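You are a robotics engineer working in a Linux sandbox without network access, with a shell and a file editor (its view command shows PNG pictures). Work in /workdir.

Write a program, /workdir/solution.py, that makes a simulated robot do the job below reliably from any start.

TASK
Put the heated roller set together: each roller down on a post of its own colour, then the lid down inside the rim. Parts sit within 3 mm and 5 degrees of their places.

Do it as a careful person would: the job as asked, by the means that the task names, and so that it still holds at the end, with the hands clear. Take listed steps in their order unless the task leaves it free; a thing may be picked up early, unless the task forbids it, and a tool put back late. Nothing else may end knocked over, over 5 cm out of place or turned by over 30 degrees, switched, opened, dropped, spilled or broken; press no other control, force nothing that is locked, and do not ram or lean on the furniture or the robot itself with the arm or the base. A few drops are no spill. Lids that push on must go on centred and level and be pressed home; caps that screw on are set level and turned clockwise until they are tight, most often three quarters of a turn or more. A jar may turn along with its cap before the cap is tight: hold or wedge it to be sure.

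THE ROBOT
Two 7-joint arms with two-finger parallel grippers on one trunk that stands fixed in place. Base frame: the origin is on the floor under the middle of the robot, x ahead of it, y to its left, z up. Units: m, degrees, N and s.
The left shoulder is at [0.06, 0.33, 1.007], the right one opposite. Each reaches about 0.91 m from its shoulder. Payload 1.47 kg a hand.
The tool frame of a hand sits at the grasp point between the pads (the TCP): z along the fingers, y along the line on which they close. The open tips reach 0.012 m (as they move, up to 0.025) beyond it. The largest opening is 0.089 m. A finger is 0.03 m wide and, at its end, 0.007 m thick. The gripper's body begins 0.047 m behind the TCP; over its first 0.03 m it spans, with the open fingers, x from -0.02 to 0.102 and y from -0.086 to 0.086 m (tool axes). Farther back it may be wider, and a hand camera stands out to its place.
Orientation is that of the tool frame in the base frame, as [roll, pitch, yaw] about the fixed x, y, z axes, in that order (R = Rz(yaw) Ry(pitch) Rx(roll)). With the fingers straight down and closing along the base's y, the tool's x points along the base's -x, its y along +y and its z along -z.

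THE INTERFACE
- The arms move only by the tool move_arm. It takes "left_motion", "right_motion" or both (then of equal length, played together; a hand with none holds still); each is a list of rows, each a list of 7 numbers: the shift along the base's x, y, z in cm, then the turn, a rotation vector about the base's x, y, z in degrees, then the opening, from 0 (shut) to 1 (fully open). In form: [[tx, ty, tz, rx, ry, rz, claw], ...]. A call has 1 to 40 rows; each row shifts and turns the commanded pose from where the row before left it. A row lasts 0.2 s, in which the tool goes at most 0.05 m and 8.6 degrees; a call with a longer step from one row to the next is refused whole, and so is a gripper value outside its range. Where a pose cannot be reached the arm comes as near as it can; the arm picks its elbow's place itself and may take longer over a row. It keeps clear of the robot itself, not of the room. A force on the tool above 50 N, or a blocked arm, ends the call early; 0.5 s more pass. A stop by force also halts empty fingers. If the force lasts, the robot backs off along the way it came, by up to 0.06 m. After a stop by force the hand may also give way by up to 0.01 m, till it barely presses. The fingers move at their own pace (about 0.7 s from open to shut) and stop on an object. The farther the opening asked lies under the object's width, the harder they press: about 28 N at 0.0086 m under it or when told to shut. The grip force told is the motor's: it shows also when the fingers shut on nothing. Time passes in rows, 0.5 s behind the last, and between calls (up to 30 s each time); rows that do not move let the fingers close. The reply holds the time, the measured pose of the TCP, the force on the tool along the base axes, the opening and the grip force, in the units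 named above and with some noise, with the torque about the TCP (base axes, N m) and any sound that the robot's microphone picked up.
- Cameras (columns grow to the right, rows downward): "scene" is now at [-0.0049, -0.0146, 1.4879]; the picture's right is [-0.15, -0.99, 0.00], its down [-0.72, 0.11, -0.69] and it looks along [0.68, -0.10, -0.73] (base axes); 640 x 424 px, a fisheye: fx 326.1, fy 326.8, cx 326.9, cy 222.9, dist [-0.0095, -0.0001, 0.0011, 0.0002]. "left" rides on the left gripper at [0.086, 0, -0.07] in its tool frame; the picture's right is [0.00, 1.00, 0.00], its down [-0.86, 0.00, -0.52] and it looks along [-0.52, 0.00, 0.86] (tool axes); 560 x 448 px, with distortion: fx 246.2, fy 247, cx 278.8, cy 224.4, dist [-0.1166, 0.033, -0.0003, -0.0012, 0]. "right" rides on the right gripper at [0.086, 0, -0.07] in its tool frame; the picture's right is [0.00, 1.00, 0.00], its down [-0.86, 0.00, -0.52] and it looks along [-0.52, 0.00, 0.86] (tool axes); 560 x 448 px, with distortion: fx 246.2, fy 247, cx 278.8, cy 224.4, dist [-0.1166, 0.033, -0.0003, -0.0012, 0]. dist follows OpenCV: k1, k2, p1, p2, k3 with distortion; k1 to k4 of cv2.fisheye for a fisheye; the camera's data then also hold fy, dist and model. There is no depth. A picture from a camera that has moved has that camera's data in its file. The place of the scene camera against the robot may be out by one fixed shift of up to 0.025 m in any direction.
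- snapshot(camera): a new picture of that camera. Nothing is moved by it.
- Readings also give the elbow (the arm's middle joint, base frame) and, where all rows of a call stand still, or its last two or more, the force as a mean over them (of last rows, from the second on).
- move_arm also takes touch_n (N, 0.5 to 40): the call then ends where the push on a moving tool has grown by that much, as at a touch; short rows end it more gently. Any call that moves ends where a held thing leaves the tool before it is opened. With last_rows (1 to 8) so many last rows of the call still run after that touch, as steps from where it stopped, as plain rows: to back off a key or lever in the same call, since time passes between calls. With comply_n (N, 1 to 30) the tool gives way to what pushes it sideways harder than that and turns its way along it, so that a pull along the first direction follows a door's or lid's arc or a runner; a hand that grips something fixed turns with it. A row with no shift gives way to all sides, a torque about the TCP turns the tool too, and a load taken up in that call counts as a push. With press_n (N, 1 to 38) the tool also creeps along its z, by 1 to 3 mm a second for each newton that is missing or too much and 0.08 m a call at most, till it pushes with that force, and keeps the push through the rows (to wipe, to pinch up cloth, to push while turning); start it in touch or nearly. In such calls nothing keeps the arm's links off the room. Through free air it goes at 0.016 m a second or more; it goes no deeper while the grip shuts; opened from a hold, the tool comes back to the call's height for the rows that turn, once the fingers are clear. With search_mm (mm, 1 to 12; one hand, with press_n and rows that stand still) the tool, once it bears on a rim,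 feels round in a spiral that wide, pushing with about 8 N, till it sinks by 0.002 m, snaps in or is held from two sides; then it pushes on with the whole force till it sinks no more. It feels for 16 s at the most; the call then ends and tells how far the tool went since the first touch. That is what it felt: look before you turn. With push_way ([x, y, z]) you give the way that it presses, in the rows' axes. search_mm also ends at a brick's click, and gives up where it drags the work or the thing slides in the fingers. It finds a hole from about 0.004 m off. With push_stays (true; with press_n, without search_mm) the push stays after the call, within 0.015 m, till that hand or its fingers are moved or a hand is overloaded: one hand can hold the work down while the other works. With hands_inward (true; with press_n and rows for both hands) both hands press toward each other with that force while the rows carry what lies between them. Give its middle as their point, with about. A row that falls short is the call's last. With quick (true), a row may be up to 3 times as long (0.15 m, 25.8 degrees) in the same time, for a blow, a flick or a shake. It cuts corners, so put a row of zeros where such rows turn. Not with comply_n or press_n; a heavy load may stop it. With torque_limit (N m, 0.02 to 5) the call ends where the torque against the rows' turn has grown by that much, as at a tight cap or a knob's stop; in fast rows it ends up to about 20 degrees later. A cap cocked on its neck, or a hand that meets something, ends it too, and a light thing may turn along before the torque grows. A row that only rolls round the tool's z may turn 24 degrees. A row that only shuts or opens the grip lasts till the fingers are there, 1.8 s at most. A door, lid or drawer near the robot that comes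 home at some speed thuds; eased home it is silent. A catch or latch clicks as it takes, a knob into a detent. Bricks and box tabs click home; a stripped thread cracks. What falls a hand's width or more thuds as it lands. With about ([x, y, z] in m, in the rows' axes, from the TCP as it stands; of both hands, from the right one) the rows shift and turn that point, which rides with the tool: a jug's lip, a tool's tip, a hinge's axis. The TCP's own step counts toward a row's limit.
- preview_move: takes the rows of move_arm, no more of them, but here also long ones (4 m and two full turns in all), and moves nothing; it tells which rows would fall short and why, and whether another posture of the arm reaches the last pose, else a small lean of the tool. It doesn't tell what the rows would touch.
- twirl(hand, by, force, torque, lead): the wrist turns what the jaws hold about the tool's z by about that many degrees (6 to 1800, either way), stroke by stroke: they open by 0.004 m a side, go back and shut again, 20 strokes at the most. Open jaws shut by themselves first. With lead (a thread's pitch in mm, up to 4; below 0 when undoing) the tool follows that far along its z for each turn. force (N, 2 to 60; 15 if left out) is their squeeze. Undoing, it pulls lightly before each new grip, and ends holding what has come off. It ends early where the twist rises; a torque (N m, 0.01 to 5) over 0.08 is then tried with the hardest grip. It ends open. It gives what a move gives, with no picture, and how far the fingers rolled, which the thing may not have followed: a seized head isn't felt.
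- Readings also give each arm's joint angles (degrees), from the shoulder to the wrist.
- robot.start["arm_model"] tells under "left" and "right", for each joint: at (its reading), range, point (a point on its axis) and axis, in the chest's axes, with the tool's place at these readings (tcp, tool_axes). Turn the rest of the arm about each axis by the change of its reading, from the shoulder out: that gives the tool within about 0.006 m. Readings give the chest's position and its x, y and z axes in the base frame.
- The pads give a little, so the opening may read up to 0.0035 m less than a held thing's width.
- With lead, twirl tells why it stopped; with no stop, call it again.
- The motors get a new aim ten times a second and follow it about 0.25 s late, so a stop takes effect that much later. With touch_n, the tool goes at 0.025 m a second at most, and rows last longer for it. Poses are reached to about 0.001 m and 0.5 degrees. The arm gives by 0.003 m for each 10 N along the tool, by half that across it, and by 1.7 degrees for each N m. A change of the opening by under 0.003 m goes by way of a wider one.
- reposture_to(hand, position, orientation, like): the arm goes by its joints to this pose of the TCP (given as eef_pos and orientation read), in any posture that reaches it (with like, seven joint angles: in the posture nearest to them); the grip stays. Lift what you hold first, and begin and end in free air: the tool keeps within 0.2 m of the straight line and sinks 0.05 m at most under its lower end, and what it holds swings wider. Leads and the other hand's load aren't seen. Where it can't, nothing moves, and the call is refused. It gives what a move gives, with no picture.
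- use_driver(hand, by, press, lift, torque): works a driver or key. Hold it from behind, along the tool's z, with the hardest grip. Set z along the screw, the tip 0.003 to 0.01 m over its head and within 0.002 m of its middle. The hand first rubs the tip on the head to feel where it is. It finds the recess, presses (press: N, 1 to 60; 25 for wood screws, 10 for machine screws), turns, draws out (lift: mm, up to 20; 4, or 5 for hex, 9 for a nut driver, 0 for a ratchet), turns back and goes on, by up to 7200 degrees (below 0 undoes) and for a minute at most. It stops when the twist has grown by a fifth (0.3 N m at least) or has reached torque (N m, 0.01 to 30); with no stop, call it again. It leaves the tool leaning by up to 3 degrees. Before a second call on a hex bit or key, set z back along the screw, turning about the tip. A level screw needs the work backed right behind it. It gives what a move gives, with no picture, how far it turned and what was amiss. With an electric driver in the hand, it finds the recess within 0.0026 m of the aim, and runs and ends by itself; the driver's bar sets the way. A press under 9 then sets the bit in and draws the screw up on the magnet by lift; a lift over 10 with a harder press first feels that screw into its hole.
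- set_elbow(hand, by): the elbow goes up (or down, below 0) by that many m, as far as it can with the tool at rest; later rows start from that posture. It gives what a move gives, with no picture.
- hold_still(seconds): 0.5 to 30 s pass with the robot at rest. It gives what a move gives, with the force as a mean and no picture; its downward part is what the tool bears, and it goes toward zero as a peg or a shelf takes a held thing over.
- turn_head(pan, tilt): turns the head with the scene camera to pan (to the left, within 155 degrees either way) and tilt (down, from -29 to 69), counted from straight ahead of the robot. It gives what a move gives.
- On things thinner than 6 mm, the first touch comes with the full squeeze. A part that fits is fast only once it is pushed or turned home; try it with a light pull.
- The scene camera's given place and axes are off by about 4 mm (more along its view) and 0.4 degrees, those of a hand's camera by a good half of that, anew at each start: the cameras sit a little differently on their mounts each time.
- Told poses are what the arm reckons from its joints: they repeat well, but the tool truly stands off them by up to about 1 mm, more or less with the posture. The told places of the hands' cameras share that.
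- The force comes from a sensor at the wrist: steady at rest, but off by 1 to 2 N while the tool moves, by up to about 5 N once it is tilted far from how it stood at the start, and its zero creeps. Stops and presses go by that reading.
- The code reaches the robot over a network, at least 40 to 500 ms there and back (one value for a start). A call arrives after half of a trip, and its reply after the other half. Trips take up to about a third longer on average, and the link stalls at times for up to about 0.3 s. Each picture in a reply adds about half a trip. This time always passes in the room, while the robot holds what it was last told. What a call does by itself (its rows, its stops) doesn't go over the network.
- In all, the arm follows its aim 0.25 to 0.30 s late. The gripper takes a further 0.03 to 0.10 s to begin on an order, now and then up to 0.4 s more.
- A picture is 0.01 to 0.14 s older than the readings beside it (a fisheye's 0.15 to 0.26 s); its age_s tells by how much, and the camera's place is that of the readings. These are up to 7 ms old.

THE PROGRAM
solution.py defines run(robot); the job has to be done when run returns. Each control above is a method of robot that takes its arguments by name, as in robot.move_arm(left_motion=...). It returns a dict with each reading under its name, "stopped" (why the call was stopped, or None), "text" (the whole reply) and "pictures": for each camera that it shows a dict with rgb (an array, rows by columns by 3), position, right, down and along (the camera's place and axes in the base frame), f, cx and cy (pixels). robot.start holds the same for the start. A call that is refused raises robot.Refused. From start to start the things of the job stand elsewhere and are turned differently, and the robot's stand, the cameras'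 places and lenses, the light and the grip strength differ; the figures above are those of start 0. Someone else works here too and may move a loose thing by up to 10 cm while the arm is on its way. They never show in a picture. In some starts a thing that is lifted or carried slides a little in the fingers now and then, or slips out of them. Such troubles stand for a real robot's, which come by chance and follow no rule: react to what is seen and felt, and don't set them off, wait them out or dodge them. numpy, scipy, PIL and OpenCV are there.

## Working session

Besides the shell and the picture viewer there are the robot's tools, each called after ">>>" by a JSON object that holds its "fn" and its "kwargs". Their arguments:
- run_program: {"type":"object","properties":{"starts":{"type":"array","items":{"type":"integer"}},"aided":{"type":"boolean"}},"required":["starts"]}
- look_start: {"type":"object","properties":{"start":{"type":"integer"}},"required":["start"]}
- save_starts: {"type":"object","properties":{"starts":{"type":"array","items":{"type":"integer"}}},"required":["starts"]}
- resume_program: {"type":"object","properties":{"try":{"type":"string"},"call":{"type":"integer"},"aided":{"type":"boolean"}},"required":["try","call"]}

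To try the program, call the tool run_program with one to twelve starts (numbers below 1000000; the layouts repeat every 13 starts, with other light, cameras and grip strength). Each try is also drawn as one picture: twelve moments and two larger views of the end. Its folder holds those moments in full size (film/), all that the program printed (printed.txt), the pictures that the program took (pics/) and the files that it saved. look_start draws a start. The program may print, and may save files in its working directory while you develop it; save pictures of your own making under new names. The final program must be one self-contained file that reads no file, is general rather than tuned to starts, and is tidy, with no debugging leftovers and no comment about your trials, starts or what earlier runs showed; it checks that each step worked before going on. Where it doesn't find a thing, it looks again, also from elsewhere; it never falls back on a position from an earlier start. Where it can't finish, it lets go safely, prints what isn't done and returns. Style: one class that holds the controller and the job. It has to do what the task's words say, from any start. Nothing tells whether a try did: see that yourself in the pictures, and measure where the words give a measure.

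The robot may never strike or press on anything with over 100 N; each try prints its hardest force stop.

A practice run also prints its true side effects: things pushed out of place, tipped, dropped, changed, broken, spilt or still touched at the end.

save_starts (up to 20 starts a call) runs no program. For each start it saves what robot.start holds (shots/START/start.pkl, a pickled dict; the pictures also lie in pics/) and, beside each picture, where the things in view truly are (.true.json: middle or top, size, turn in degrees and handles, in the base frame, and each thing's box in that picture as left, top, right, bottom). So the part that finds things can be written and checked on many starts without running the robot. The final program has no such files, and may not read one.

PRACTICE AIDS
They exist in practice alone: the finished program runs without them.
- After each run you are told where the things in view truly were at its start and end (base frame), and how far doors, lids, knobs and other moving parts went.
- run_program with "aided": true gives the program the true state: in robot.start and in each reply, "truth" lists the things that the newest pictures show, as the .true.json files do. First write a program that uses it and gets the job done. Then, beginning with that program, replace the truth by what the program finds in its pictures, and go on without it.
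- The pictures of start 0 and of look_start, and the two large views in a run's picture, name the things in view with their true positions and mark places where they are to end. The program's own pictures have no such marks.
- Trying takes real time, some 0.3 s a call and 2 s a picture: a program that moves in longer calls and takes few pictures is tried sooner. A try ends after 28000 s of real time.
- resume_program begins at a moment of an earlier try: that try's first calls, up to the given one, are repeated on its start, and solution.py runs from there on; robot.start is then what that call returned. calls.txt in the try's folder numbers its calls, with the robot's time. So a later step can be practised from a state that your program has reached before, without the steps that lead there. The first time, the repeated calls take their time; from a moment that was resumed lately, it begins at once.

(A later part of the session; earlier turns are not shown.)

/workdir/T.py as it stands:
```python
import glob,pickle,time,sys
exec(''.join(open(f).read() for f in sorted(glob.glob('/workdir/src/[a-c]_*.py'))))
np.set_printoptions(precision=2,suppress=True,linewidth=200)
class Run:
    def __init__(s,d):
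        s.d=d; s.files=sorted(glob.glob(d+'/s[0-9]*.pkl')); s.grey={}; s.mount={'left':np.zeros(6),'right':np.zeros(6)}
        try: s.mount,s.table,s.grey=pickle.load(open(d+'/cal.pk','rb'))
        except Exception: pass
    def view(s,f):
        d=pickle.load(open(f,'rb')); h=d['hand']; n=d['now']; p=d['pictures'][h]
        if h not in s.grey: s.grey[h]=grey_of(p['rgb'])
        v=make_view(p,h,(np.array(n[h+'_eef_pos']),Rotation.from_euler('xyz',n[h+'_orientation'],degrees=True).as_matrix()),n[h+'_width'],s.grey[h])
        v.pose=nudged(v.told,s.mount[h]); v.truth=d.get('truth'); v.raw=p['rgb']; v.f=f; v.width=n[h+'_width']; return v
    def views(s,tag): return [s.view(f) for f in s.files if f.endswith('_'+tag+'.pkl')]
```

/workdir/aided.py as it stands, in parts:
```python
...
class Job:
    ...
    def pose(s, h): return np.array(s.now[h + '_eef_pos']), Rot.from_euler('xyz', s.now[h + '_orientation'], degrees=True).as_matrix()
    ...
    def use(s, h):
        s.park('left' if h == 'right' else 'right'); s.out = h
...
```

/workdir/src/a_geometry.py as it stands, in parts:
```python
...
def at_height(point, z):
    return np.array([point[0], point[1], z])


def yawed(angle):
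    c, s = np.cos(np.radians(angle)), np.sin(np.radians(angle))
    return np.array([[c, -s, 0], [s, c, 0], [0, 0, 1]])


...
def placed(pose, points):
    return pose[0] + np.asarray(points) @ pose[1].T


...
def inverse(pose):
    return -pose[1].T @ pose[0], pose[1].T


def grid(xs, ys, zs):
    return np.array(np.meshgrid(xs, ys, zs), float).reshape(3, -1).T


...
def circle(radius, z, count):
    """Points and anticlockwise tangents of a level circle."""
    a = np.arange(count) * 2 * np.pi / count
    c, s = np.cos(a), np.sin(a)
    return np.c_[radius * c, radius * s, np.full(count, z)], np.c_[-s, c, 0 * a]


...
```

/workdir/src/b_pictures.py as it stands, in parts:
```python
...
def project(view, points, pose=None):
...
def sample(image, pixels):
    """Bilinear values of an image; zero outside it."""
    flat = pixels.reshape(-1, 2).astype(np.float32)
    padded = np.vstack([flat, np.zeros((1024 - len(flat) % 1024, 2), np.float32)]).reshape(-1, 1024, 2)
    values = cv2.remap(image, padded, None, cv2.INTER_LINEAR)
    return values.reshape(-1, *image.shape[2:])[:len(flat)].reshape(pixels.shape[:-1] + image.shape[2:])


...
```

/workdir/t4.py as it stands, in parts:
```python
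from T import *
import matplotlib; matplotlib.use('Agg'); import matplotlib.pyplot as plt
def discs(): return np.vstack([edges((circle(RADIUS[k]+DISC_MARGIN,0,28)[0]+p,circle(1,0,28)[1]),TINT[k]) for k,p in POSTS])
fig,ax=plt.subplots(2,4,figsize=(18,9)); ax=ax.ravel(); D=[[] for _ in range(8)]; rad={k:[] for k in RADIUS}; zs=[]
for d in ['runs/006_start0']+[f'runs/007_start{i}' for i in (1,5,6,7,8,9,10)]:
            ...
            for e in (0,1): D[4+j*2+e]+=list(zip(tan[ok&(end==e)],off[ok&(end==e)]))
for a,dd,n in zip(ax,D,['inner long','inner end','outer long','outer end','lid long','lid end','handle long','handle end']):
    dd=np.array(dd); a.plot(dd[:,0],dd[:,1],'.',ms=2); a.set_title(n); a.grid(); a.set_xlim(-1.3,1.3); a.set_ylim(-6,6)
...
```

```bash
cd /workdir && cat aided.py && cat t3.py && cat mont.py
```

```text
import pickle
import numpy as np
from scipy.spatial.transform import Rotation as Rot

DIAMETER = {'large': 0.038, 'medium': 0.031, 'small': 0.025}
ROLLER_H = 0.063
DECK, RIM_TOP, POST_TOP = 0.042, 0.048, 0.090
POSTS = [(k, u, v) for k, u in (('large', -0.084), ('medium', -0.028), ('medium', 0.028), ('small', 0.084)) for v in (-0.028, 0.028)]
SHOULDER = {'left': np.array([0.06, 0.33, 1.007]), 'right': np.array([0.06, -0.33, 1.007])}
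OPEN = 0.0889
UP = np.array([0, 0, 1.0])

def rz(a):
    c, s = np.cos(np.radians(a)), np.sin(np.radians(a))
    return np.array([[c, -s, 0], [s, c, 0], [0, 0, 1]])
def wrap(a, period=360.0): return (a + period / 2) % period - period / 2
def hand_axes(psi, th):
    c, s = np.cos(np.radians(th)), np.sin(np.radians(th))
    return rz(psi) @ np.array([[c, 0, s], [0, -1, 0], [s, 0, -c]])
def hand_points(w):
    h, e = w / 2, 0.025 - 0.013 * (max(w - 0.01, 0) / 0.079) ** 2
    def grid(xs, ys, zs): return np.array(np.meshgrid(xs, ys, zs)).reshape(3, -1).T
    L = np.linspace
    f = [grid(L(-.015, .015, 5), [h, h + .007], L(e - .04, e, 6)), grid(L(-.009, .009, 3), [h + .013], L(e - .045, e - .009, 5)),
         grid(L(-.016, .016, 3), [h, h + .017], [e - .052, e - .04])]
    f += [grid([-.007, .007], [h + .017 + .032 * t], [e - .043 - .027 * t]) for t in L(0, 1, 4)]
    f = np.vstack(f)
    body = [grid(L(-.022, .022, 3), L(-.054, .054, 9), [-.047]), grid([-.033, .033], L(-.054, .054, 9), [-.06]),
            grid([-.04, .04], L(-.05, .05, 7), L(-.08, -.26, 10)), grid([.066, .085, .104], [-.018, 0, .018], [-.1, -.075, -.055])]
    return np.vstack([f, f * [1, -1, 1], *body])
def clearance(P, obstacles):
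    best = np.full(P.shape[:-1], 1.0)
    for c, yaw, half, radius, top in obstacles:
        q = np.abs((P[..., :2] - c[:2]) @ rz(yaw)[:2, :2]) - half
        side = np.linalg.norm(np.maximum(q, 0), axis=-1) + np.minimum(q.max(-1), 0) - radius
        over = P[..., 2] - top
        best = np.minimum(best, np.hypot(np.maximum(side, 0), np.maximum(over, 0)) + np.minimum(np.maximum(side, over), 0))
    return best.min(-1)
def slack(h, p, R):
    d = SHOULDER[h] - (p - 0.2467 * R[:, 2]); a = d @ R[:, 2]
    return 0.645 - np.hypot(a, np.sqrt(max(d @ d - a * a, 0)) - 0.076)
def azimuth(h, p):
    d = p[:2] - SHOULDER[h][:2]
    return np.degrees(np.arctan2(d[1], d[0]))

class Job:
    def __init__(s, robot):
        s.robot = robot; s.now = robot.start; s.n = 0; s.table = 0.74
        s.aim = {}; s.grip = {'left': OPEN, 'right': OPEN}
        s.psi = {'left': -180., 'right': 180.}
        for h in s.psi: s.aim[h] = s.pose(h)
        s.truth = robot.start['truth']; s.shots = []
    def pose(s, h): return np.array(s.now[h + '_eef_pos']), Rot.from_euler('xyz', s.now[h + '_orientation'], degrees=True).as_matrix()
    def angles(s, h):
        R = s.aim[h][1]
        psi = np.degrees(np.arctan2(R[0, 1], -R[1, 1])); psi = s.psi[h] + wrap(psi - s.psi[h])
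        return psi, np.degrees(np.arctan2(R[2, 0], -R[2, 2]))
    def move(s, h, way, width=None, step=0.04, rest=1, **kw):
        if width is not None: s.grip[h] = min(width, OPEN)
        p, R = s.aim[h]; psi, th = s.angles(h); rows = []; g = s.grip[h] / OPEN
        for q, a, t in way:
            q = np.array(q, float)
            n = int(np.ceil(max(np.linalg.norm(q - p) / step, np.hypot(a - psi, t - th) / 7.5, 1e-9)))
            p0 = p
            for i in range(1, n + 1):
                pi = p0 + (q - p0) * i / n; Ri = hand_axes(psi + (a - psi) * i / n, th + (t - th) * i / n)
                rows.append([*((pi - p) * 100), *Rot.from_matrix(Ri @ R.T).as_rotvec(degrees=True), g]); p, R = pi, Ri
            psi, th = a, t
        rows += [[0] * 6 + [g]] * rest
        for i in range(0, len(rows), 40):
            s.now = s.robot.move_arm(**{h + '_motion': [[float(x) for x in r] for r in rows[i:i + 40]]}, **kw)
            if s.now['stopped']: break
        pm, Rm = s.pose(h); s.psi[h] = psi
        er = Rot.from_matrix(Rm @ R.T).as_rotvec(degrees=True)
        bad = s.now['stopped'] or np.linalg.norm(pm - p) > 0.004 or np.linalg.norm(er) > 2
        s.aim[h] = (pm, Rm) if bad else (p, R)
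        print(f"{s.now['time']:.1f} {h[0]} {np.round(p,3)} {psi:.0f} {th:.0f} e{np.round((pm-p)*1e3,1)} {np.round(er,1)} w{s.now[h+'_width']} g{s.now[h+'_grasp_force']} F{s.now[h+'_force']} J{np.round(s.now[h+'_joint angles']).astype(int)} el{s.now[h+'_elbow'][2]:.2f}", (s.now['stopped'] or '')[:70], [v for k, v in s.now.items() if 'sound' in k or 'hear' in k] or '', 'BAD' if bad else '')
        if s.now['stopped'] and 'as much as' not in s.now['stopped']: print(s.now['text'])
        return not bad
    def look(s, h, tag):
        r = s.robot.snapshot(camera=h); s.n += 1
        old = s.truth; s.truth = r.get('truth', s.truth)
        pickle.dump(dict(r, now=s.now, tag=tag, hand=h), open(f's{s.n:03d}_{tag}.pkl', 'wb'))
        for t in s.truth:
            if 'box' not in t and not old: continue
            near = [o for o in s.things if o['name'] == t['name']]
            if not near: s.things.append(dict(t)); continue
            o = min(near, key=lambda o: np.linalg.norm(np.subtract(o['centre'], t['centre'])))
            d = np.linalg.norm(np.subtract(o['centre'], t['centre']))
            if d > 0.002 and t['centre'][2] < 0.81: print('   CHANGED', t['name'], o['centre'], t['centre'], t['tilt'], t['yaw'])
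        s.things = [dict(t) for t in s.truth] + [o for o in s.things if 'roller' != o['name'][-6:] and not any(t['name'] == o['name'] for t in s.truth)]
        s.seen = s.things
    def thing(s, name): return [t for t in s.things if t['name'] == name][0]
    def heater(s):
        t = s.thing('roller heater'); return np.array([*t['centre'][:2], s.table]) + rz(t['yaw']) @ [0, 0.0015, 0], t['yaw']
    def post(s, i):
        c, yaw = s.heater(); return c + rz(yaw) @ [POSTS[i][1], POSTS[i][2], DECK]
    def obstacles(s, skip=None):
        c, yaw = s.heater(); z = np.zeros(2); l = s.thing('heater lid')
        o = [(c, yaw, np.array([.125, .072]), 0, s.table + RIM_TOP), (np.array(l['centre']), l['yaw'], np.array([.115, .059]), 0, s.table + .098)]
        for i, (k, _, _) in enumerate(POSTS):
            if skip != ('post', i): o.append((s.post(i), 0, z, *((DIAMETER[k] / 2, s.table + DECK + ROLLER_H) if i in s.filled else (0.01, s.table + POST_TOP))))
        for i, (k, p) in enumerate(s.rollers):
            if skip != ('roller', i) and i not in s.done: o.append((p, 0, z, DIAMETER[k] / 2, s.table + ROLLER_H))
        return o
    def headings(s, h, p, th, w, obs, rise):
        az = azimuth(h, p); psis = az + np.arange(-75, 76, 7.5); Rs = [hand_axes(a, th) for a in psis]
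        sl = np.array([min(slack(h, p, R), slack(h, p + rise * UP, R)) for R in Rs])
        if sl.max() < 0.004: return 1e9, 0
        pts = hand_points(w); cl = clearance(np.array([p + pts @ R.T for R in Rs]), obs)
        cost = 1e9 * ((sl < 0.004) | (cl < 0.002)) + np.maximum(0.012 - cl, 0) * 300 + np.maximum(0.03 - sl, 0) * 50 + ((psis - az) / 60) ** 2
        return cost.min(), psis[cost.argmin()]
    def plan(s, i):
        k, p = s.rollers[i]; best = (1e8, None); g = (ROLLER_H - 0.005) * UP; d = DIAMETER[k]
        for h in ('right', 'left'):
            for th in (15, 20, 25, 30, 35, 40, 45, 50, 55):
                c0, a0 = s.headings(h, p + g, th, d + 0.024, s.obstacles(('roller', i)), 0.12)
                if c0 > 1e8: continue
                c0 += ((th - 25) / 15) ** 2
                for j, (kk, _, _) in enumerate(POSTS):
                    if kk != k or j in s.filled: continue
                    c1, a1 = s.headings(h, s.post(j) + g, th, d + 0.006, s.obstacles(('post', j)), 0.08)
                    if c0 + c1 < best[0]: best = (c0 + c1, (h, th, a0, j, s.post(j), a1))
                if h == 'left' or th > 35:
                    spots = np.array([[x, y, s.table] for x in np.arange(0.54, 0.76, 0.03) for y in np.arange(-0.15, 0.16, 0.03)])
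                    obs = s.obstacles(('roller', i)); cl = clearance(spots[:, None], obs)
                    sc = np.maximum(0.07 - cl, 0) * 100 + np.abs(np.linalg.norm(spots[:, :2] - SHOULDER['right'][:2], axis=1) - 0.68) * 10 + np.linalg.norm(spots - p, axis=1)
                    for m in np.argsort(sc)[:3]:
                        c1, a1 = s.headings(h, spots[m] + g, th, d + 0.02, obs, 0.12)
                        if c0 + c1 + sc[m] + 6 < best[0]: best = (c0 + c1 + sc[m] + 6, (h, th, a0, None, spots[m], a1))
        return best
    def park(s, h):
        if s.out != h: return
        p = s.aim[h][0]; a, t = s.angles(h); sg = 1 if h == 'left' else -1
        s.move(h, [([p[0], p[1], max(p[2], 0.92)], a, t), ([0.48, sg * 0.42, 1.0], 0, 10)]); s.out = None
    def use(s, h):
        s.park('left' if h == 'right' else 'right'); s.out = h
    def refresh(s, i):
        k, p = s.rollers[i]
        c = [t for t in s.things if t['name'] == k + ' roller' and t['centre'][2] < 0.78 and all(np.linalg.norm(np.array(t['centre'][:2]) - q[:2]) > 0.005 for j, (_, q) in enumerate(s.rollers) if j != i and j not in s.done)]
        if not c: print('LOST', k); return None
        t = min(c, key=lambda t: np.linalg.norm(t['centre'][:2] - p[:2]))
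        if t['tilt'] > 10: print('LYING', t); return None
        s.rollers[i] = (k, np.array([*t['centre'][:2], s.table])); return np.linalg.norm(s.rollers[i][1] - p)
    def carry(s, i):
        cost, pl = s.plan(i); k, p = s.rollers[i]; d = DIAMETER[k]; print('PLAN', k, p, cost, pl)
        if pl is None: s.done.add(i); return
        h, th, a0, j, q, a1 = pl; s.use(h); g = (ROLLER_H - 0.005) * UP; T = s.table + 0.175
        at = lambda p, z: np.array([p[0], p[1], z])
        s.move(h, [(at(p, T), a0, th), (p + g + 0.06 * UP, a0, th)], d + 0.024); s.look(h, 'hover')
        m = s.refresh(i)
        if m is None: s.done.add(i); s.move(h, [(at(p, T), a0, th)]); return
        if m > 0.003: s.move(h, [(at(p, T), a0, th)]); return
        s.move(h, [(p + g, a0, th)], step=0.02)
        s.move(h, [], 0.0, rest=4)
        ok = s.move(h, [(at(p, T), a0, th)], step=0.03); s.look(h, 'held')
        print('   inhand', [(np.round(np.array(t['centre']) - s.pose(h)[0], 3), t['tilt']) for t in s.things if t['name'] == k + ' roller' and t['centre'][2] > 0.82])
        ok = ok and s.move(h, [(at(q, T), a1, th)]); s.look(h, 'over')
        ih = [(np.round(np.array(t['centre']) - s.pose(h)[0], 3), t['tilt']) for t in s.things if t['name'] == k + ' roller' and t['centre'][2] > 0.82]
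        print('   inhand', ih)
        if s.now[h + '_width'] < d - 0.006 or not ok:
            print('DROPPED'); s.robot.hold_still(seconds=2); s.move(h, [(at(s.aim[h][0], T + .05), a1, th)], OPEN); s.look(h, 'dropped'); print(s.things)
            if s.refresh(i) is None: s.done.add(i)
            return
        if j is not None:
            q = s.post(j)
            if ih: q = q - at(ih[0][0], 0)
            s.move(h, [(q + g + 0.056 * UP, a1, th)], step=0.02)
        else: s.move(h, [(q + g + 0.012 * UP, a1, th)], step=0.02)
        s.move(h, [(q + g - 0.004 * UP, a1, th)], step=0.005, rest=0, touch_n=6)
        s.move(h, [], d + (0.006 if j is not None else 0.02), rest=4)
        s.move(h, [(at(s.aim[h][0], T), a1, th)], step=0.03); s.look(h, 'after')
        if j is not None: s.filled.add(j); s.done.add(i)
        else: s.rollers[i] = (k, q)
    def lid(s):
        h = 'right'; s.use(h); l = s.thing('heater lid'); c, yaw = s.heater(); best = (1e8, None)
        p = np.array([*l['centre'][:2], s.table])
        for th in (0, 10, 15, 20, 25, 30, 35):
            g = (0.078 + 0.003 + 0.025 * np.cos(np.radians(th)) + 0.015 * np.sin(np.radians(th))) * UP
            r = []
            for q, y in ((p, l['yaw']), (c, yaw)):
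                az = azimuth(h, q); o = []
                for a in (az + wrap(y - az), az + wrap(y + 180 - az)):
                    sl = slack(h, q + g + 0.115 * UP, hand_axes(a, th))
                    o.append((1e9 * (sl < 0.003 or abs(a - az) > 125) + np.maximum(0.03 - sl, 0) * 100 + ((a - az) / 120) ** 2, a, sl))
                r.append(min(o))
            cost = r[0][0] + r[1][0] + ((th - 15) / 15) ** 2
            if cost < best[0]: best = (cost, (th, r[0][1], r[1][1], g), r)
        print('LID', best); th, a0, a1, g = best[1]
        p0 = s.aim[h][0]; s.move(h, [(p0 + 0.04 * UP, *s.angles(h)), (c + g + 0.115 * UP, a1, th)], 0.05); s.look(h, 'full')
        s.move(h, [(p + g + 0.115 * UP, a0, th)], 0.05); s.look(h, 'lid')
        l = s.thing('heater lid')
        if np.linalg.norm(np.array(l['centre'][:2]) - p[:2]) > 0.003: return s.lid()
        s.move(h, [(p + g + 0.05 * UP, a0, th)]); s.look(h, 'lid2')
        s.move(h, [(p + g, a0, th)], step=0.02); s.move(h, [], 0.0, rest=4); s.look(h, 'lidgrip')
        s.move(h, [(p + g + 0.115 * UP, a0, th)], step=0.025, rest=3); s.look(h, 'lidheld')
        s.move(h, [(c + g + 0.115 * UP, a1, th)], step=0.03); s.look(h, 'lidover')
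        l = s.thing('heater lid'); print('   lid', l, s.pose(h)[0]); c, yaw = s.heater()
        s.move(h, [(c + g + 0.054 * UP, a1, th)], step=0.01, touch_n=6); s.look(h, 'lidlow')
        s.move(h, [(c + g + 0.036 * UP, a1, th)], step=0.003, rest=0, touch_n=6)
        s.move(h, [], 0.04, rest=4); s.move(h, [(c + g + 0.115 * UP, a1, th)], step=0.03); s.look(h, 'lidon')
        print(s.thing('heater lid'), s.thing('roller heater'))
    def run(s):
        s.things = [dict(t) for t in s.truth]; s.filled = set(); s.done = set(); s.out = None
        for h, sg in (('left', 1), ('right', -1)): s.move(h, [([0.48, sg * 0.42, 1.04], 0, 10)])
        for h, views in (('left', [(0.60, 0.22, 1.04, 0, 25), (0.62, 0.08, 1.0, -75, 25), (0.56, 0.02, 0.98, 35, 15), (0.68, -0.02, 0.96, -25, 45)]),
                         ('right', [(0.60, -0.45, 1.04, 0, 25), (0.60, -0.12, 1.02, 80, 25), (0.58, -0.1, 0.98, -30, 15), (0.70, -0.12, 0.96, 20, 45)])):
            s.use(h)
            for x, y, z, a, t in views:
                s.move(h, [([x, y, z], a, t)]); s.look(h, 'survey'); s.all = getattr(s, 'all', {}); s.all.update({(t['name'], *t['centre']): t for t in s.truth})
        s.things = list(s.all.values())
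        s.rollers = [(t['name'].split()[0], np.array([*t['centre'][:2], s.table])) for t in s.things if t['name'].endswith(' roller')]
        print(len(s.rollers), 'rollers')
        for k in DIAMETER:
            for _ in range(12):
                todo = [i for i, r in enumerate(s.rollers) if r[0] == k and i not in s.done]
                if not todo: break
                s.carry(min(todo, key=lambda i: s.plan(i)[0]))
        s.lid(); s.park('right'); print(' '*3000)

def run(robot):
    Job(robot).run()
from T import *
for d in sorted(glob.glob('runs/00[67]_start*')):
    r=Run(d); r.mount={'left':np.zeros(6),'right':np.zeros(6)}; V=r.views('survey'); t=time.time()
    caps=[c for v in V[::2] for c in find_caps(v,np.arange(0.68,0.93,0.015))]
    if not caps: print(d,'none'); continue
    z=z0=np.median([c.centre[2] for c in caps])
    G=group_caps([c for v in V for c in caps_at(v,z)])
    r.mount,z=calibrate(V,[g for g in G if len(g)>1],z)
    for v in V: v.pose=nudged(v.told,r.mount[v.hand])
    G=group_caps([c for v in V for c in caps_at(v,z)])
    T={tuple(t['centre']):t['name'] for v in V for t in v.truth if t['name'].endswith(' roller')}
    E=[]
    for g in G:
        for c in g:
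            e=min((c.centre[:2]-np.array(p[:2]) for p,n in T.items() if n.startswith(c.kind)),key=np.linalg.norm); E.append(e*1e3)
            if np.linalg.norm(e)>0.005: print('   false',c.kind,c.centre,c.pixel,c.view.f)
    E=np.array(E); print(d[5:],f'z0 {z0:.4f} z {z:.4f}',[len(g) for g in G],'err',E.mean(0),E.std(0),np.array(r.mount['right'])*([1e3]*3+[57.3]*3),f'{time.time()-t:.1f}s', np.abs(np.log([grey_of(v.raw)/r.grey[v.hand] for v in V])).max().round(3))
    pickle.dump((r.mount,z-0.063,r.grey),open(d+'/cal.pk','wb'))
import sys,cv2,numpy as np,pickle
def get(f):
    if f.endswith('.pkl'): return list(pickle.load(open(f,'rb'))['pictures'].values())[0]['rgb'][...,::-1]
    return cv2.imread(f)
cols=int(sys.argv[1]); sc=float(sys.argv[2]); I=[]
for f in sys.argv[3:]:
    im=cv2.resize(np.ascontiguousarray(get(f)),(int(560*sc),int(448*sc)),interpolation=cv2.INTER_CUBIC if sc>1 else cv2.INTER_AREA)
    cv2.putText(im,f.split('/')[-1],(4,14),0,0.5,(0,255,255),1); I.append(im)
while len(I)%cols: I.append(I[0]*0)
cv2.imwrite('m.png',np.vstack([np.hstack(I[i:i+cols]) for i in range(0,len(I),cols)]))
```

```bash
cd /workdir && python - <<'E'
s=open('t4.py').read()
s=s.replace("import matplotlib; matplotlib.use('Agg'); import matplotlib.pyplot as plt\n","")
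s=s.replace("fig,ax=plt.subplots(2,4,figsize=(18,9)); ax=ax.ravel(); ","")
i=s.index("for a,dd,n in zip")
s=s[:i]+'''I=[]
for dd,n in zip(D,['inner long','inner end','outer long','outer end','lid long','lid end','handle long','handle end']):
    im=np.full((361,391,3),255,np.uint8)
    for y in range(-6,7): cv2.line(im,(0,180-30*y),(390,180-30*y),(200,200,200) if y else (0,0,255),1)
    for x in (-1,-.5,0,.5,1): cv2.line(im,(int(195+150*x),0),(int(195+150*x),360),(200,200,200) if x else (0,0,255),1)
    for x,y in dd: cv2.circle(im,(int(195+150*x),int(180-30*y)),1,(120,40,0),-1)
    cv2.putText(im,n,(4,14),0,.5,(0,0,0),1); I.append(im)
cv2.imwrite('m.png',np.vstack([np.hstack(I[:4]),np.hstack(I[4:])]))
print({k:np.median(x) for k,x in rad.items()},np.percentile(zs,[10,50,90])*1e3)
'''
open('t4.py','w').write(s)
E
python t4.py
```

```text
{'large': np.float64(0.11833969863272106), 'medium': np.float64(0.08489918350757382), 'small': np.float64(0.036612311614297094)} [-0.27  0.02  1.3 ]
```

View /workdir/m.png

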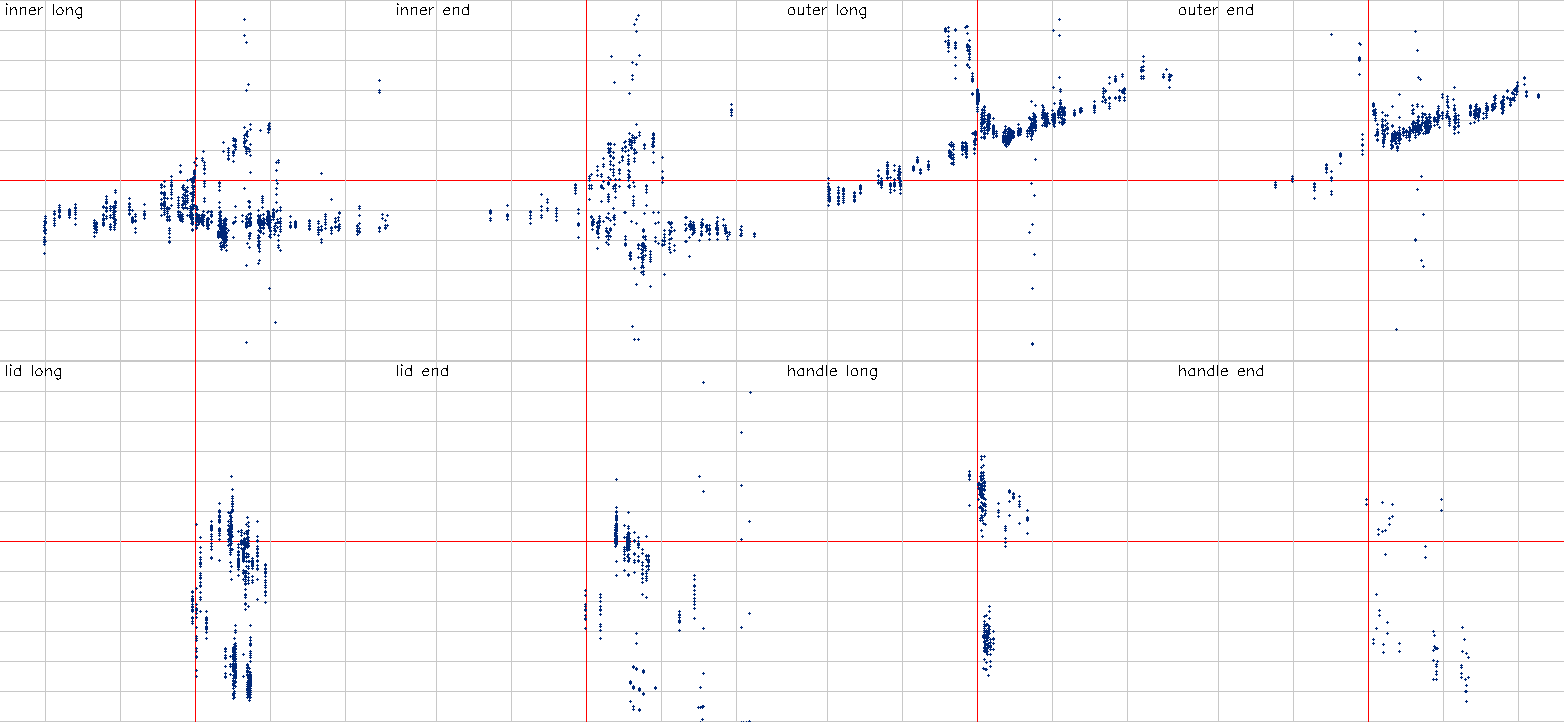

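```bash
cd /workdir && ls runs/007_start6 | head -80 | tr '\n' ' '; python mont.py 3 1.0 runs/007_start6/*_lid.pkl runs/007_start6/*_lid2.pkl runs/007_start6/*_lidheld.pkl runs/007_start6/*_lidover.pkl runs/007_start6/*_lidlow.pkl runs/007_start6/*_lidon.pkl
```

```text
cal.pk calls.txt film film.png pics printed.txt s001_survey.pkl s002_survey.pkl s003_survey.pkl s004_survey.pkl s005_survey.pkl s006_survey.pkl s007_survey.pkl s008_survey.pkl s009_hover.pkl s010_held.pkl s011_over.pkl s012_after.pkl s013_hover.pkl s014_held.pkl s015_over.pkl s016_after.pkl s017_hover.pkl s018_held.pkl s019_over.pkl s020_after.pkl s021_hover.pkl s022_held.pkl s023_over.pkl s024_after.pkl s025_hover.pkl s026_held.pkl s027_over.pkl s028_after.pkl s029_hover.pkl s030_held.pkl s031_over.pkl s032_after.pkl s033_hover.pkl s034_held.pkl s035_over.pkl s036_after.pkl s037_hover.pkl s038_held.pkl s039_over.pkl s040_after.pkl s041_full.pkl s042_lid.pkl s043_lid2.pkl s044_lidgrip.pkl s045_lidheld.pkl s046_lidover.pkl s047_lidlow.pkl s048_lidon.pkl solution.py 
```

View /workdir/m.png

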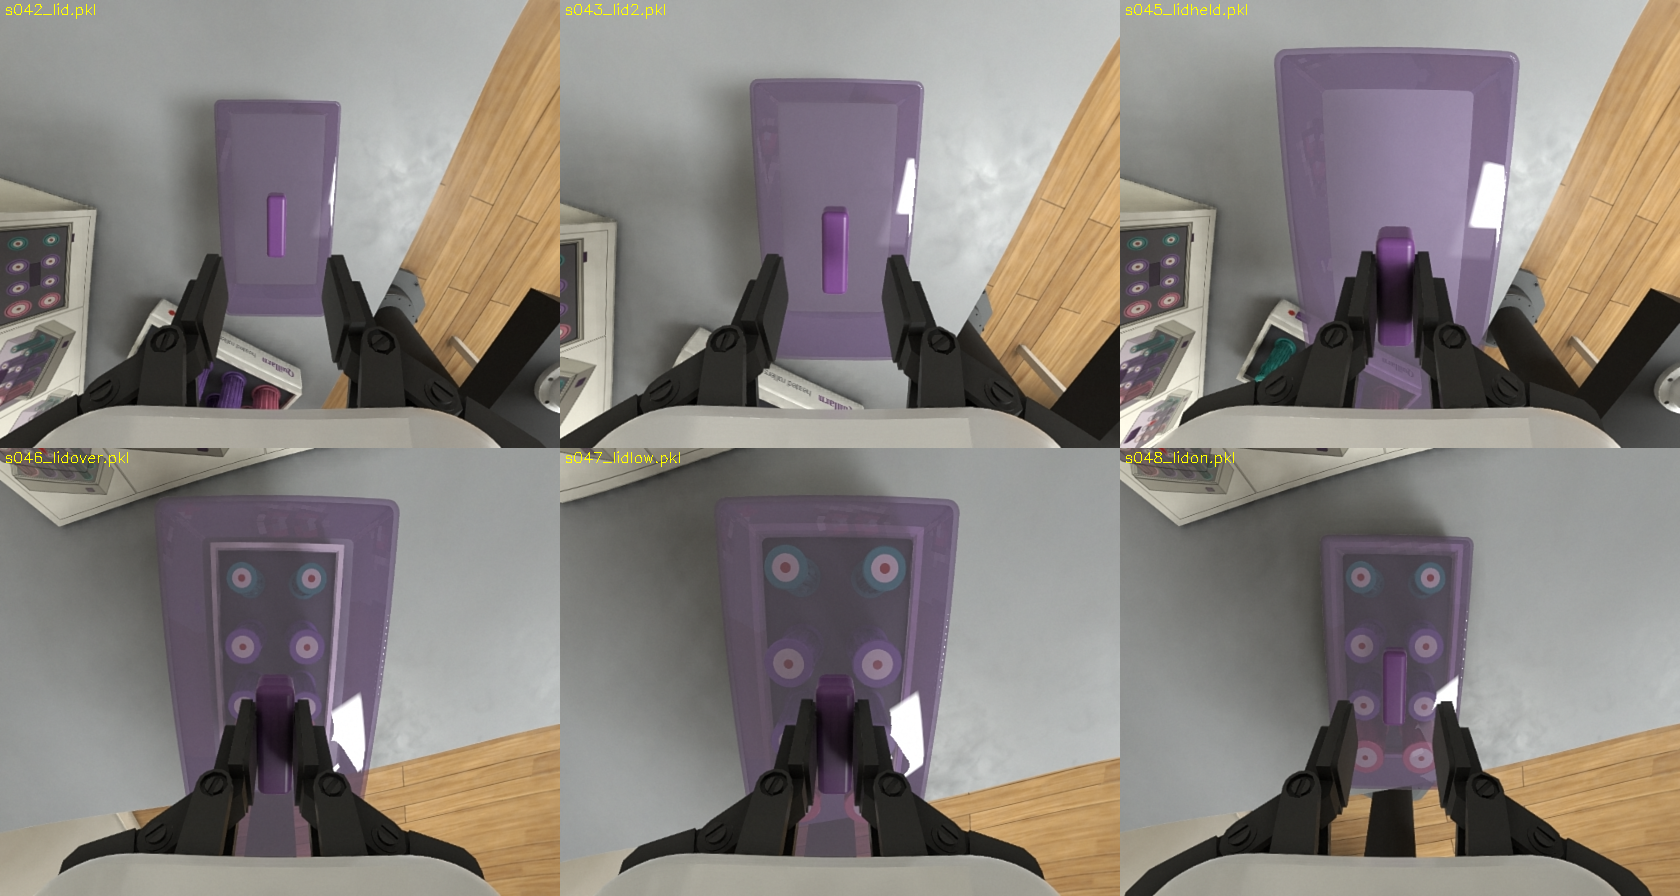

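```bash
cd /workdir && cat > t5.py <<'E'
from T import *
I=[]
for d in ['runs/007_start6','runs/007_start8','runs/007_start9']:
    r=Run(d); row=[]
    for v in r.views('lidgrip'):
        t=[t for t in v.truth if t['name']=='heater lid'][0]; P=(at_height(t['centre'],r.table),yawed(t['yaw']))
        cam=placed(inverse(P),v.pose[0])
        if cam[0]<0: P=(P[0],P[1]@yawed(180)); cam=placed(inverse(P),v.pose[0])
        print(d,cam*1e3,v.tool[0],t)
        for z in (0.078,0.0):
            xs=np.arange(0.135,-0.03,-0.0004); ys=np.arange(0.075,-0.075,-0.0004)
            G=np.stack(np.meshgrid(xs,ys,indexing='ij'),-1); G=np.dstack([G,np.full(G.shape[:2],z)])
            im=np.clip(sample(v.rgb,project(v,placed(P,G)))*170,0,255).astype(np.uint8)[...,::-1].copy()
            for x in (0.115,0.105): cv2.line(im,(180,int((0.135-x)/0.0004)),(195,int((0.135-x)/0.0004)),(0,255,0),1)
            for y in (0.059,-0.059,.049,-.049): cv2.line(im,(int((0.075-y)/0.0004),150),(int((0.075-y)/0.0004),165),(0,255,0),1)
            row.append(im)
        ys=np.arange(0.064,0.045,-0.001)
        for sg in (1,-1):
            G=grid(np.linspace(.05,.09,20),sg*ys,[0.076]).reshape(len(ys),20,3); T=sample(v.tone,project(v,placed(P,G))).mean(1); print((T.T*100).round().astype(int))
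    I.append(np.vstack(row))
cv2.imwrite('m.png',np.hstack(I))
E
python t5.py
```

```text
runs/007_start6 [ 65.09  -2.67 197.24] [ 0.68 -0.47  0.85] {'name': 'heater lid', 'centre': [0.676, -0.468, 0.789], 'size': [0.23, 0.118, 0.098], 'yaw': -72.0, 'tilt': 0, 'foot_top_z': [0.74, 0.838]}
[[  1   1   1   1   2   2   2   2   2   6  10  11  13  13  13  13  13  13  13  13]
 [ -2  -2  -3  -3  -3  -3  -3  -3  -2   4  12  14  17  19  19  19  19  19  19  19]
 [-22 -23 -25 -26 -28 -29 -31 -32 -33 -41 -44 -40 -42 -41 -38 -37 -37 -36 -36 -35]]
[[-1 -1  0 -1  0  0  2  8 10 10 11 12 12 12 12 12 12 12 12 12]
 [ 1  1  1  1  1  1  5 15 17 18 19 19 19 18 18 18 18 18 17 17]
 [29 29 29 29 28 28 22  1  4  2 -3 -3 -3 -3 -2 -1 -1  0  0  0]]
runs/007_start8 [ 64.75  -2.02 197.73] [ 0.71 -0.39  0.85] {'name': 'heater lid', 'centre': [0.708, -0.393, 0.789], 'size': [0.23, 0.118, 0.098], 'yaw': -66.0, 'tilt': 0, 'foot_top_z': [0.74, 0.838]}
[[  1   2   2   2   2   2   2   3   8  11  12  13  14  14  14  14  14  15  16  16]
 [ -3  -3  -3  -4  -4  -4  -4  -2   6  12  15  18  19  19  19  19  19  20  20  20]
 [-25 -26 -28 -29 -31 -32 -33 -34 -44 -42 -39 -41 -37 -34 -33 -34 -35 -35 -34 -34]]
[[ -1  -1  -1  -1  -1  -1   0   1   6  11  12  14  14  14  15  14  14  14  14  14]
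 [  1   1   1   1   1   1   1   3  11  19  20  23  24  23  23  22  22  22  22  21]
 [ 31  31  31  31  31  30  30  29   9   2   0 -13 -14 -13 -13 -12 -12 -11 -11 -11]]
runs/007_start9 [ 63.99  -0.02 196.35] [ 0.64 -0.39  0.85] {'name': 'heater lid', 'centre': [0.64, -0.391, 0.789], 'size': [0.23, 0.118, 0.098], 'yaw': -157.0, 'tilt': 0, 'foot_top_z': [0.74, 0.838]}
[[ 2  2  2  1  1  1  3  6 10 11 12 12 13 13 13 13 13 13 13 13]
 [-3 -3 -3 -2 -2 -2  0  6 13 16 17 19 20 20 20 20 20 20 20 20]
 [-3 -3 -4 -5 -5 -4 -5 -7 -6 -3 -2  0  1  2  4  4  4  3  3  3]]
[[ 0  0  0  0  0  0  0  1  2  7 11 12 13 14 14 14 14 14 14 14]
 [ 0  0  0  0  0  0  0  1  3 11 17 19 21 22 21 21 21 21 20 20]
 [47 46 45 45 44 43 42 41 36 19 15 13  6  7  7  6  6  5  5  4]]
```

View /workdir/m.png

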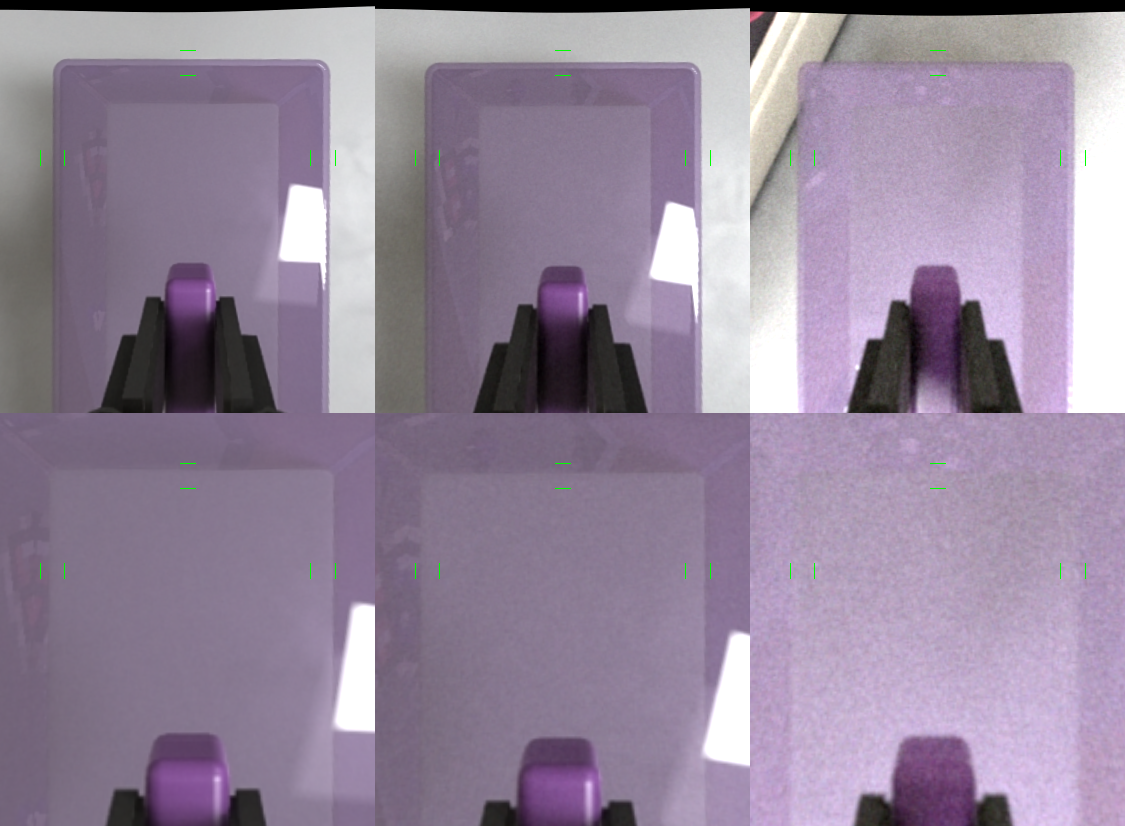

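```bash
cd /workdir && R=runs/007_start6; python mont.py 3 1.0 $R/s002_survey.pkl $R/s006_survey.pkl $R/s007_survey.pkl $R/s009_hover.pkl $R/s010_held.pkl $R/s011_over.pkl $R/s012_after.pkl $R/s035_over.pkl $R/s041_full.pkl
```

```text
(no output)
```

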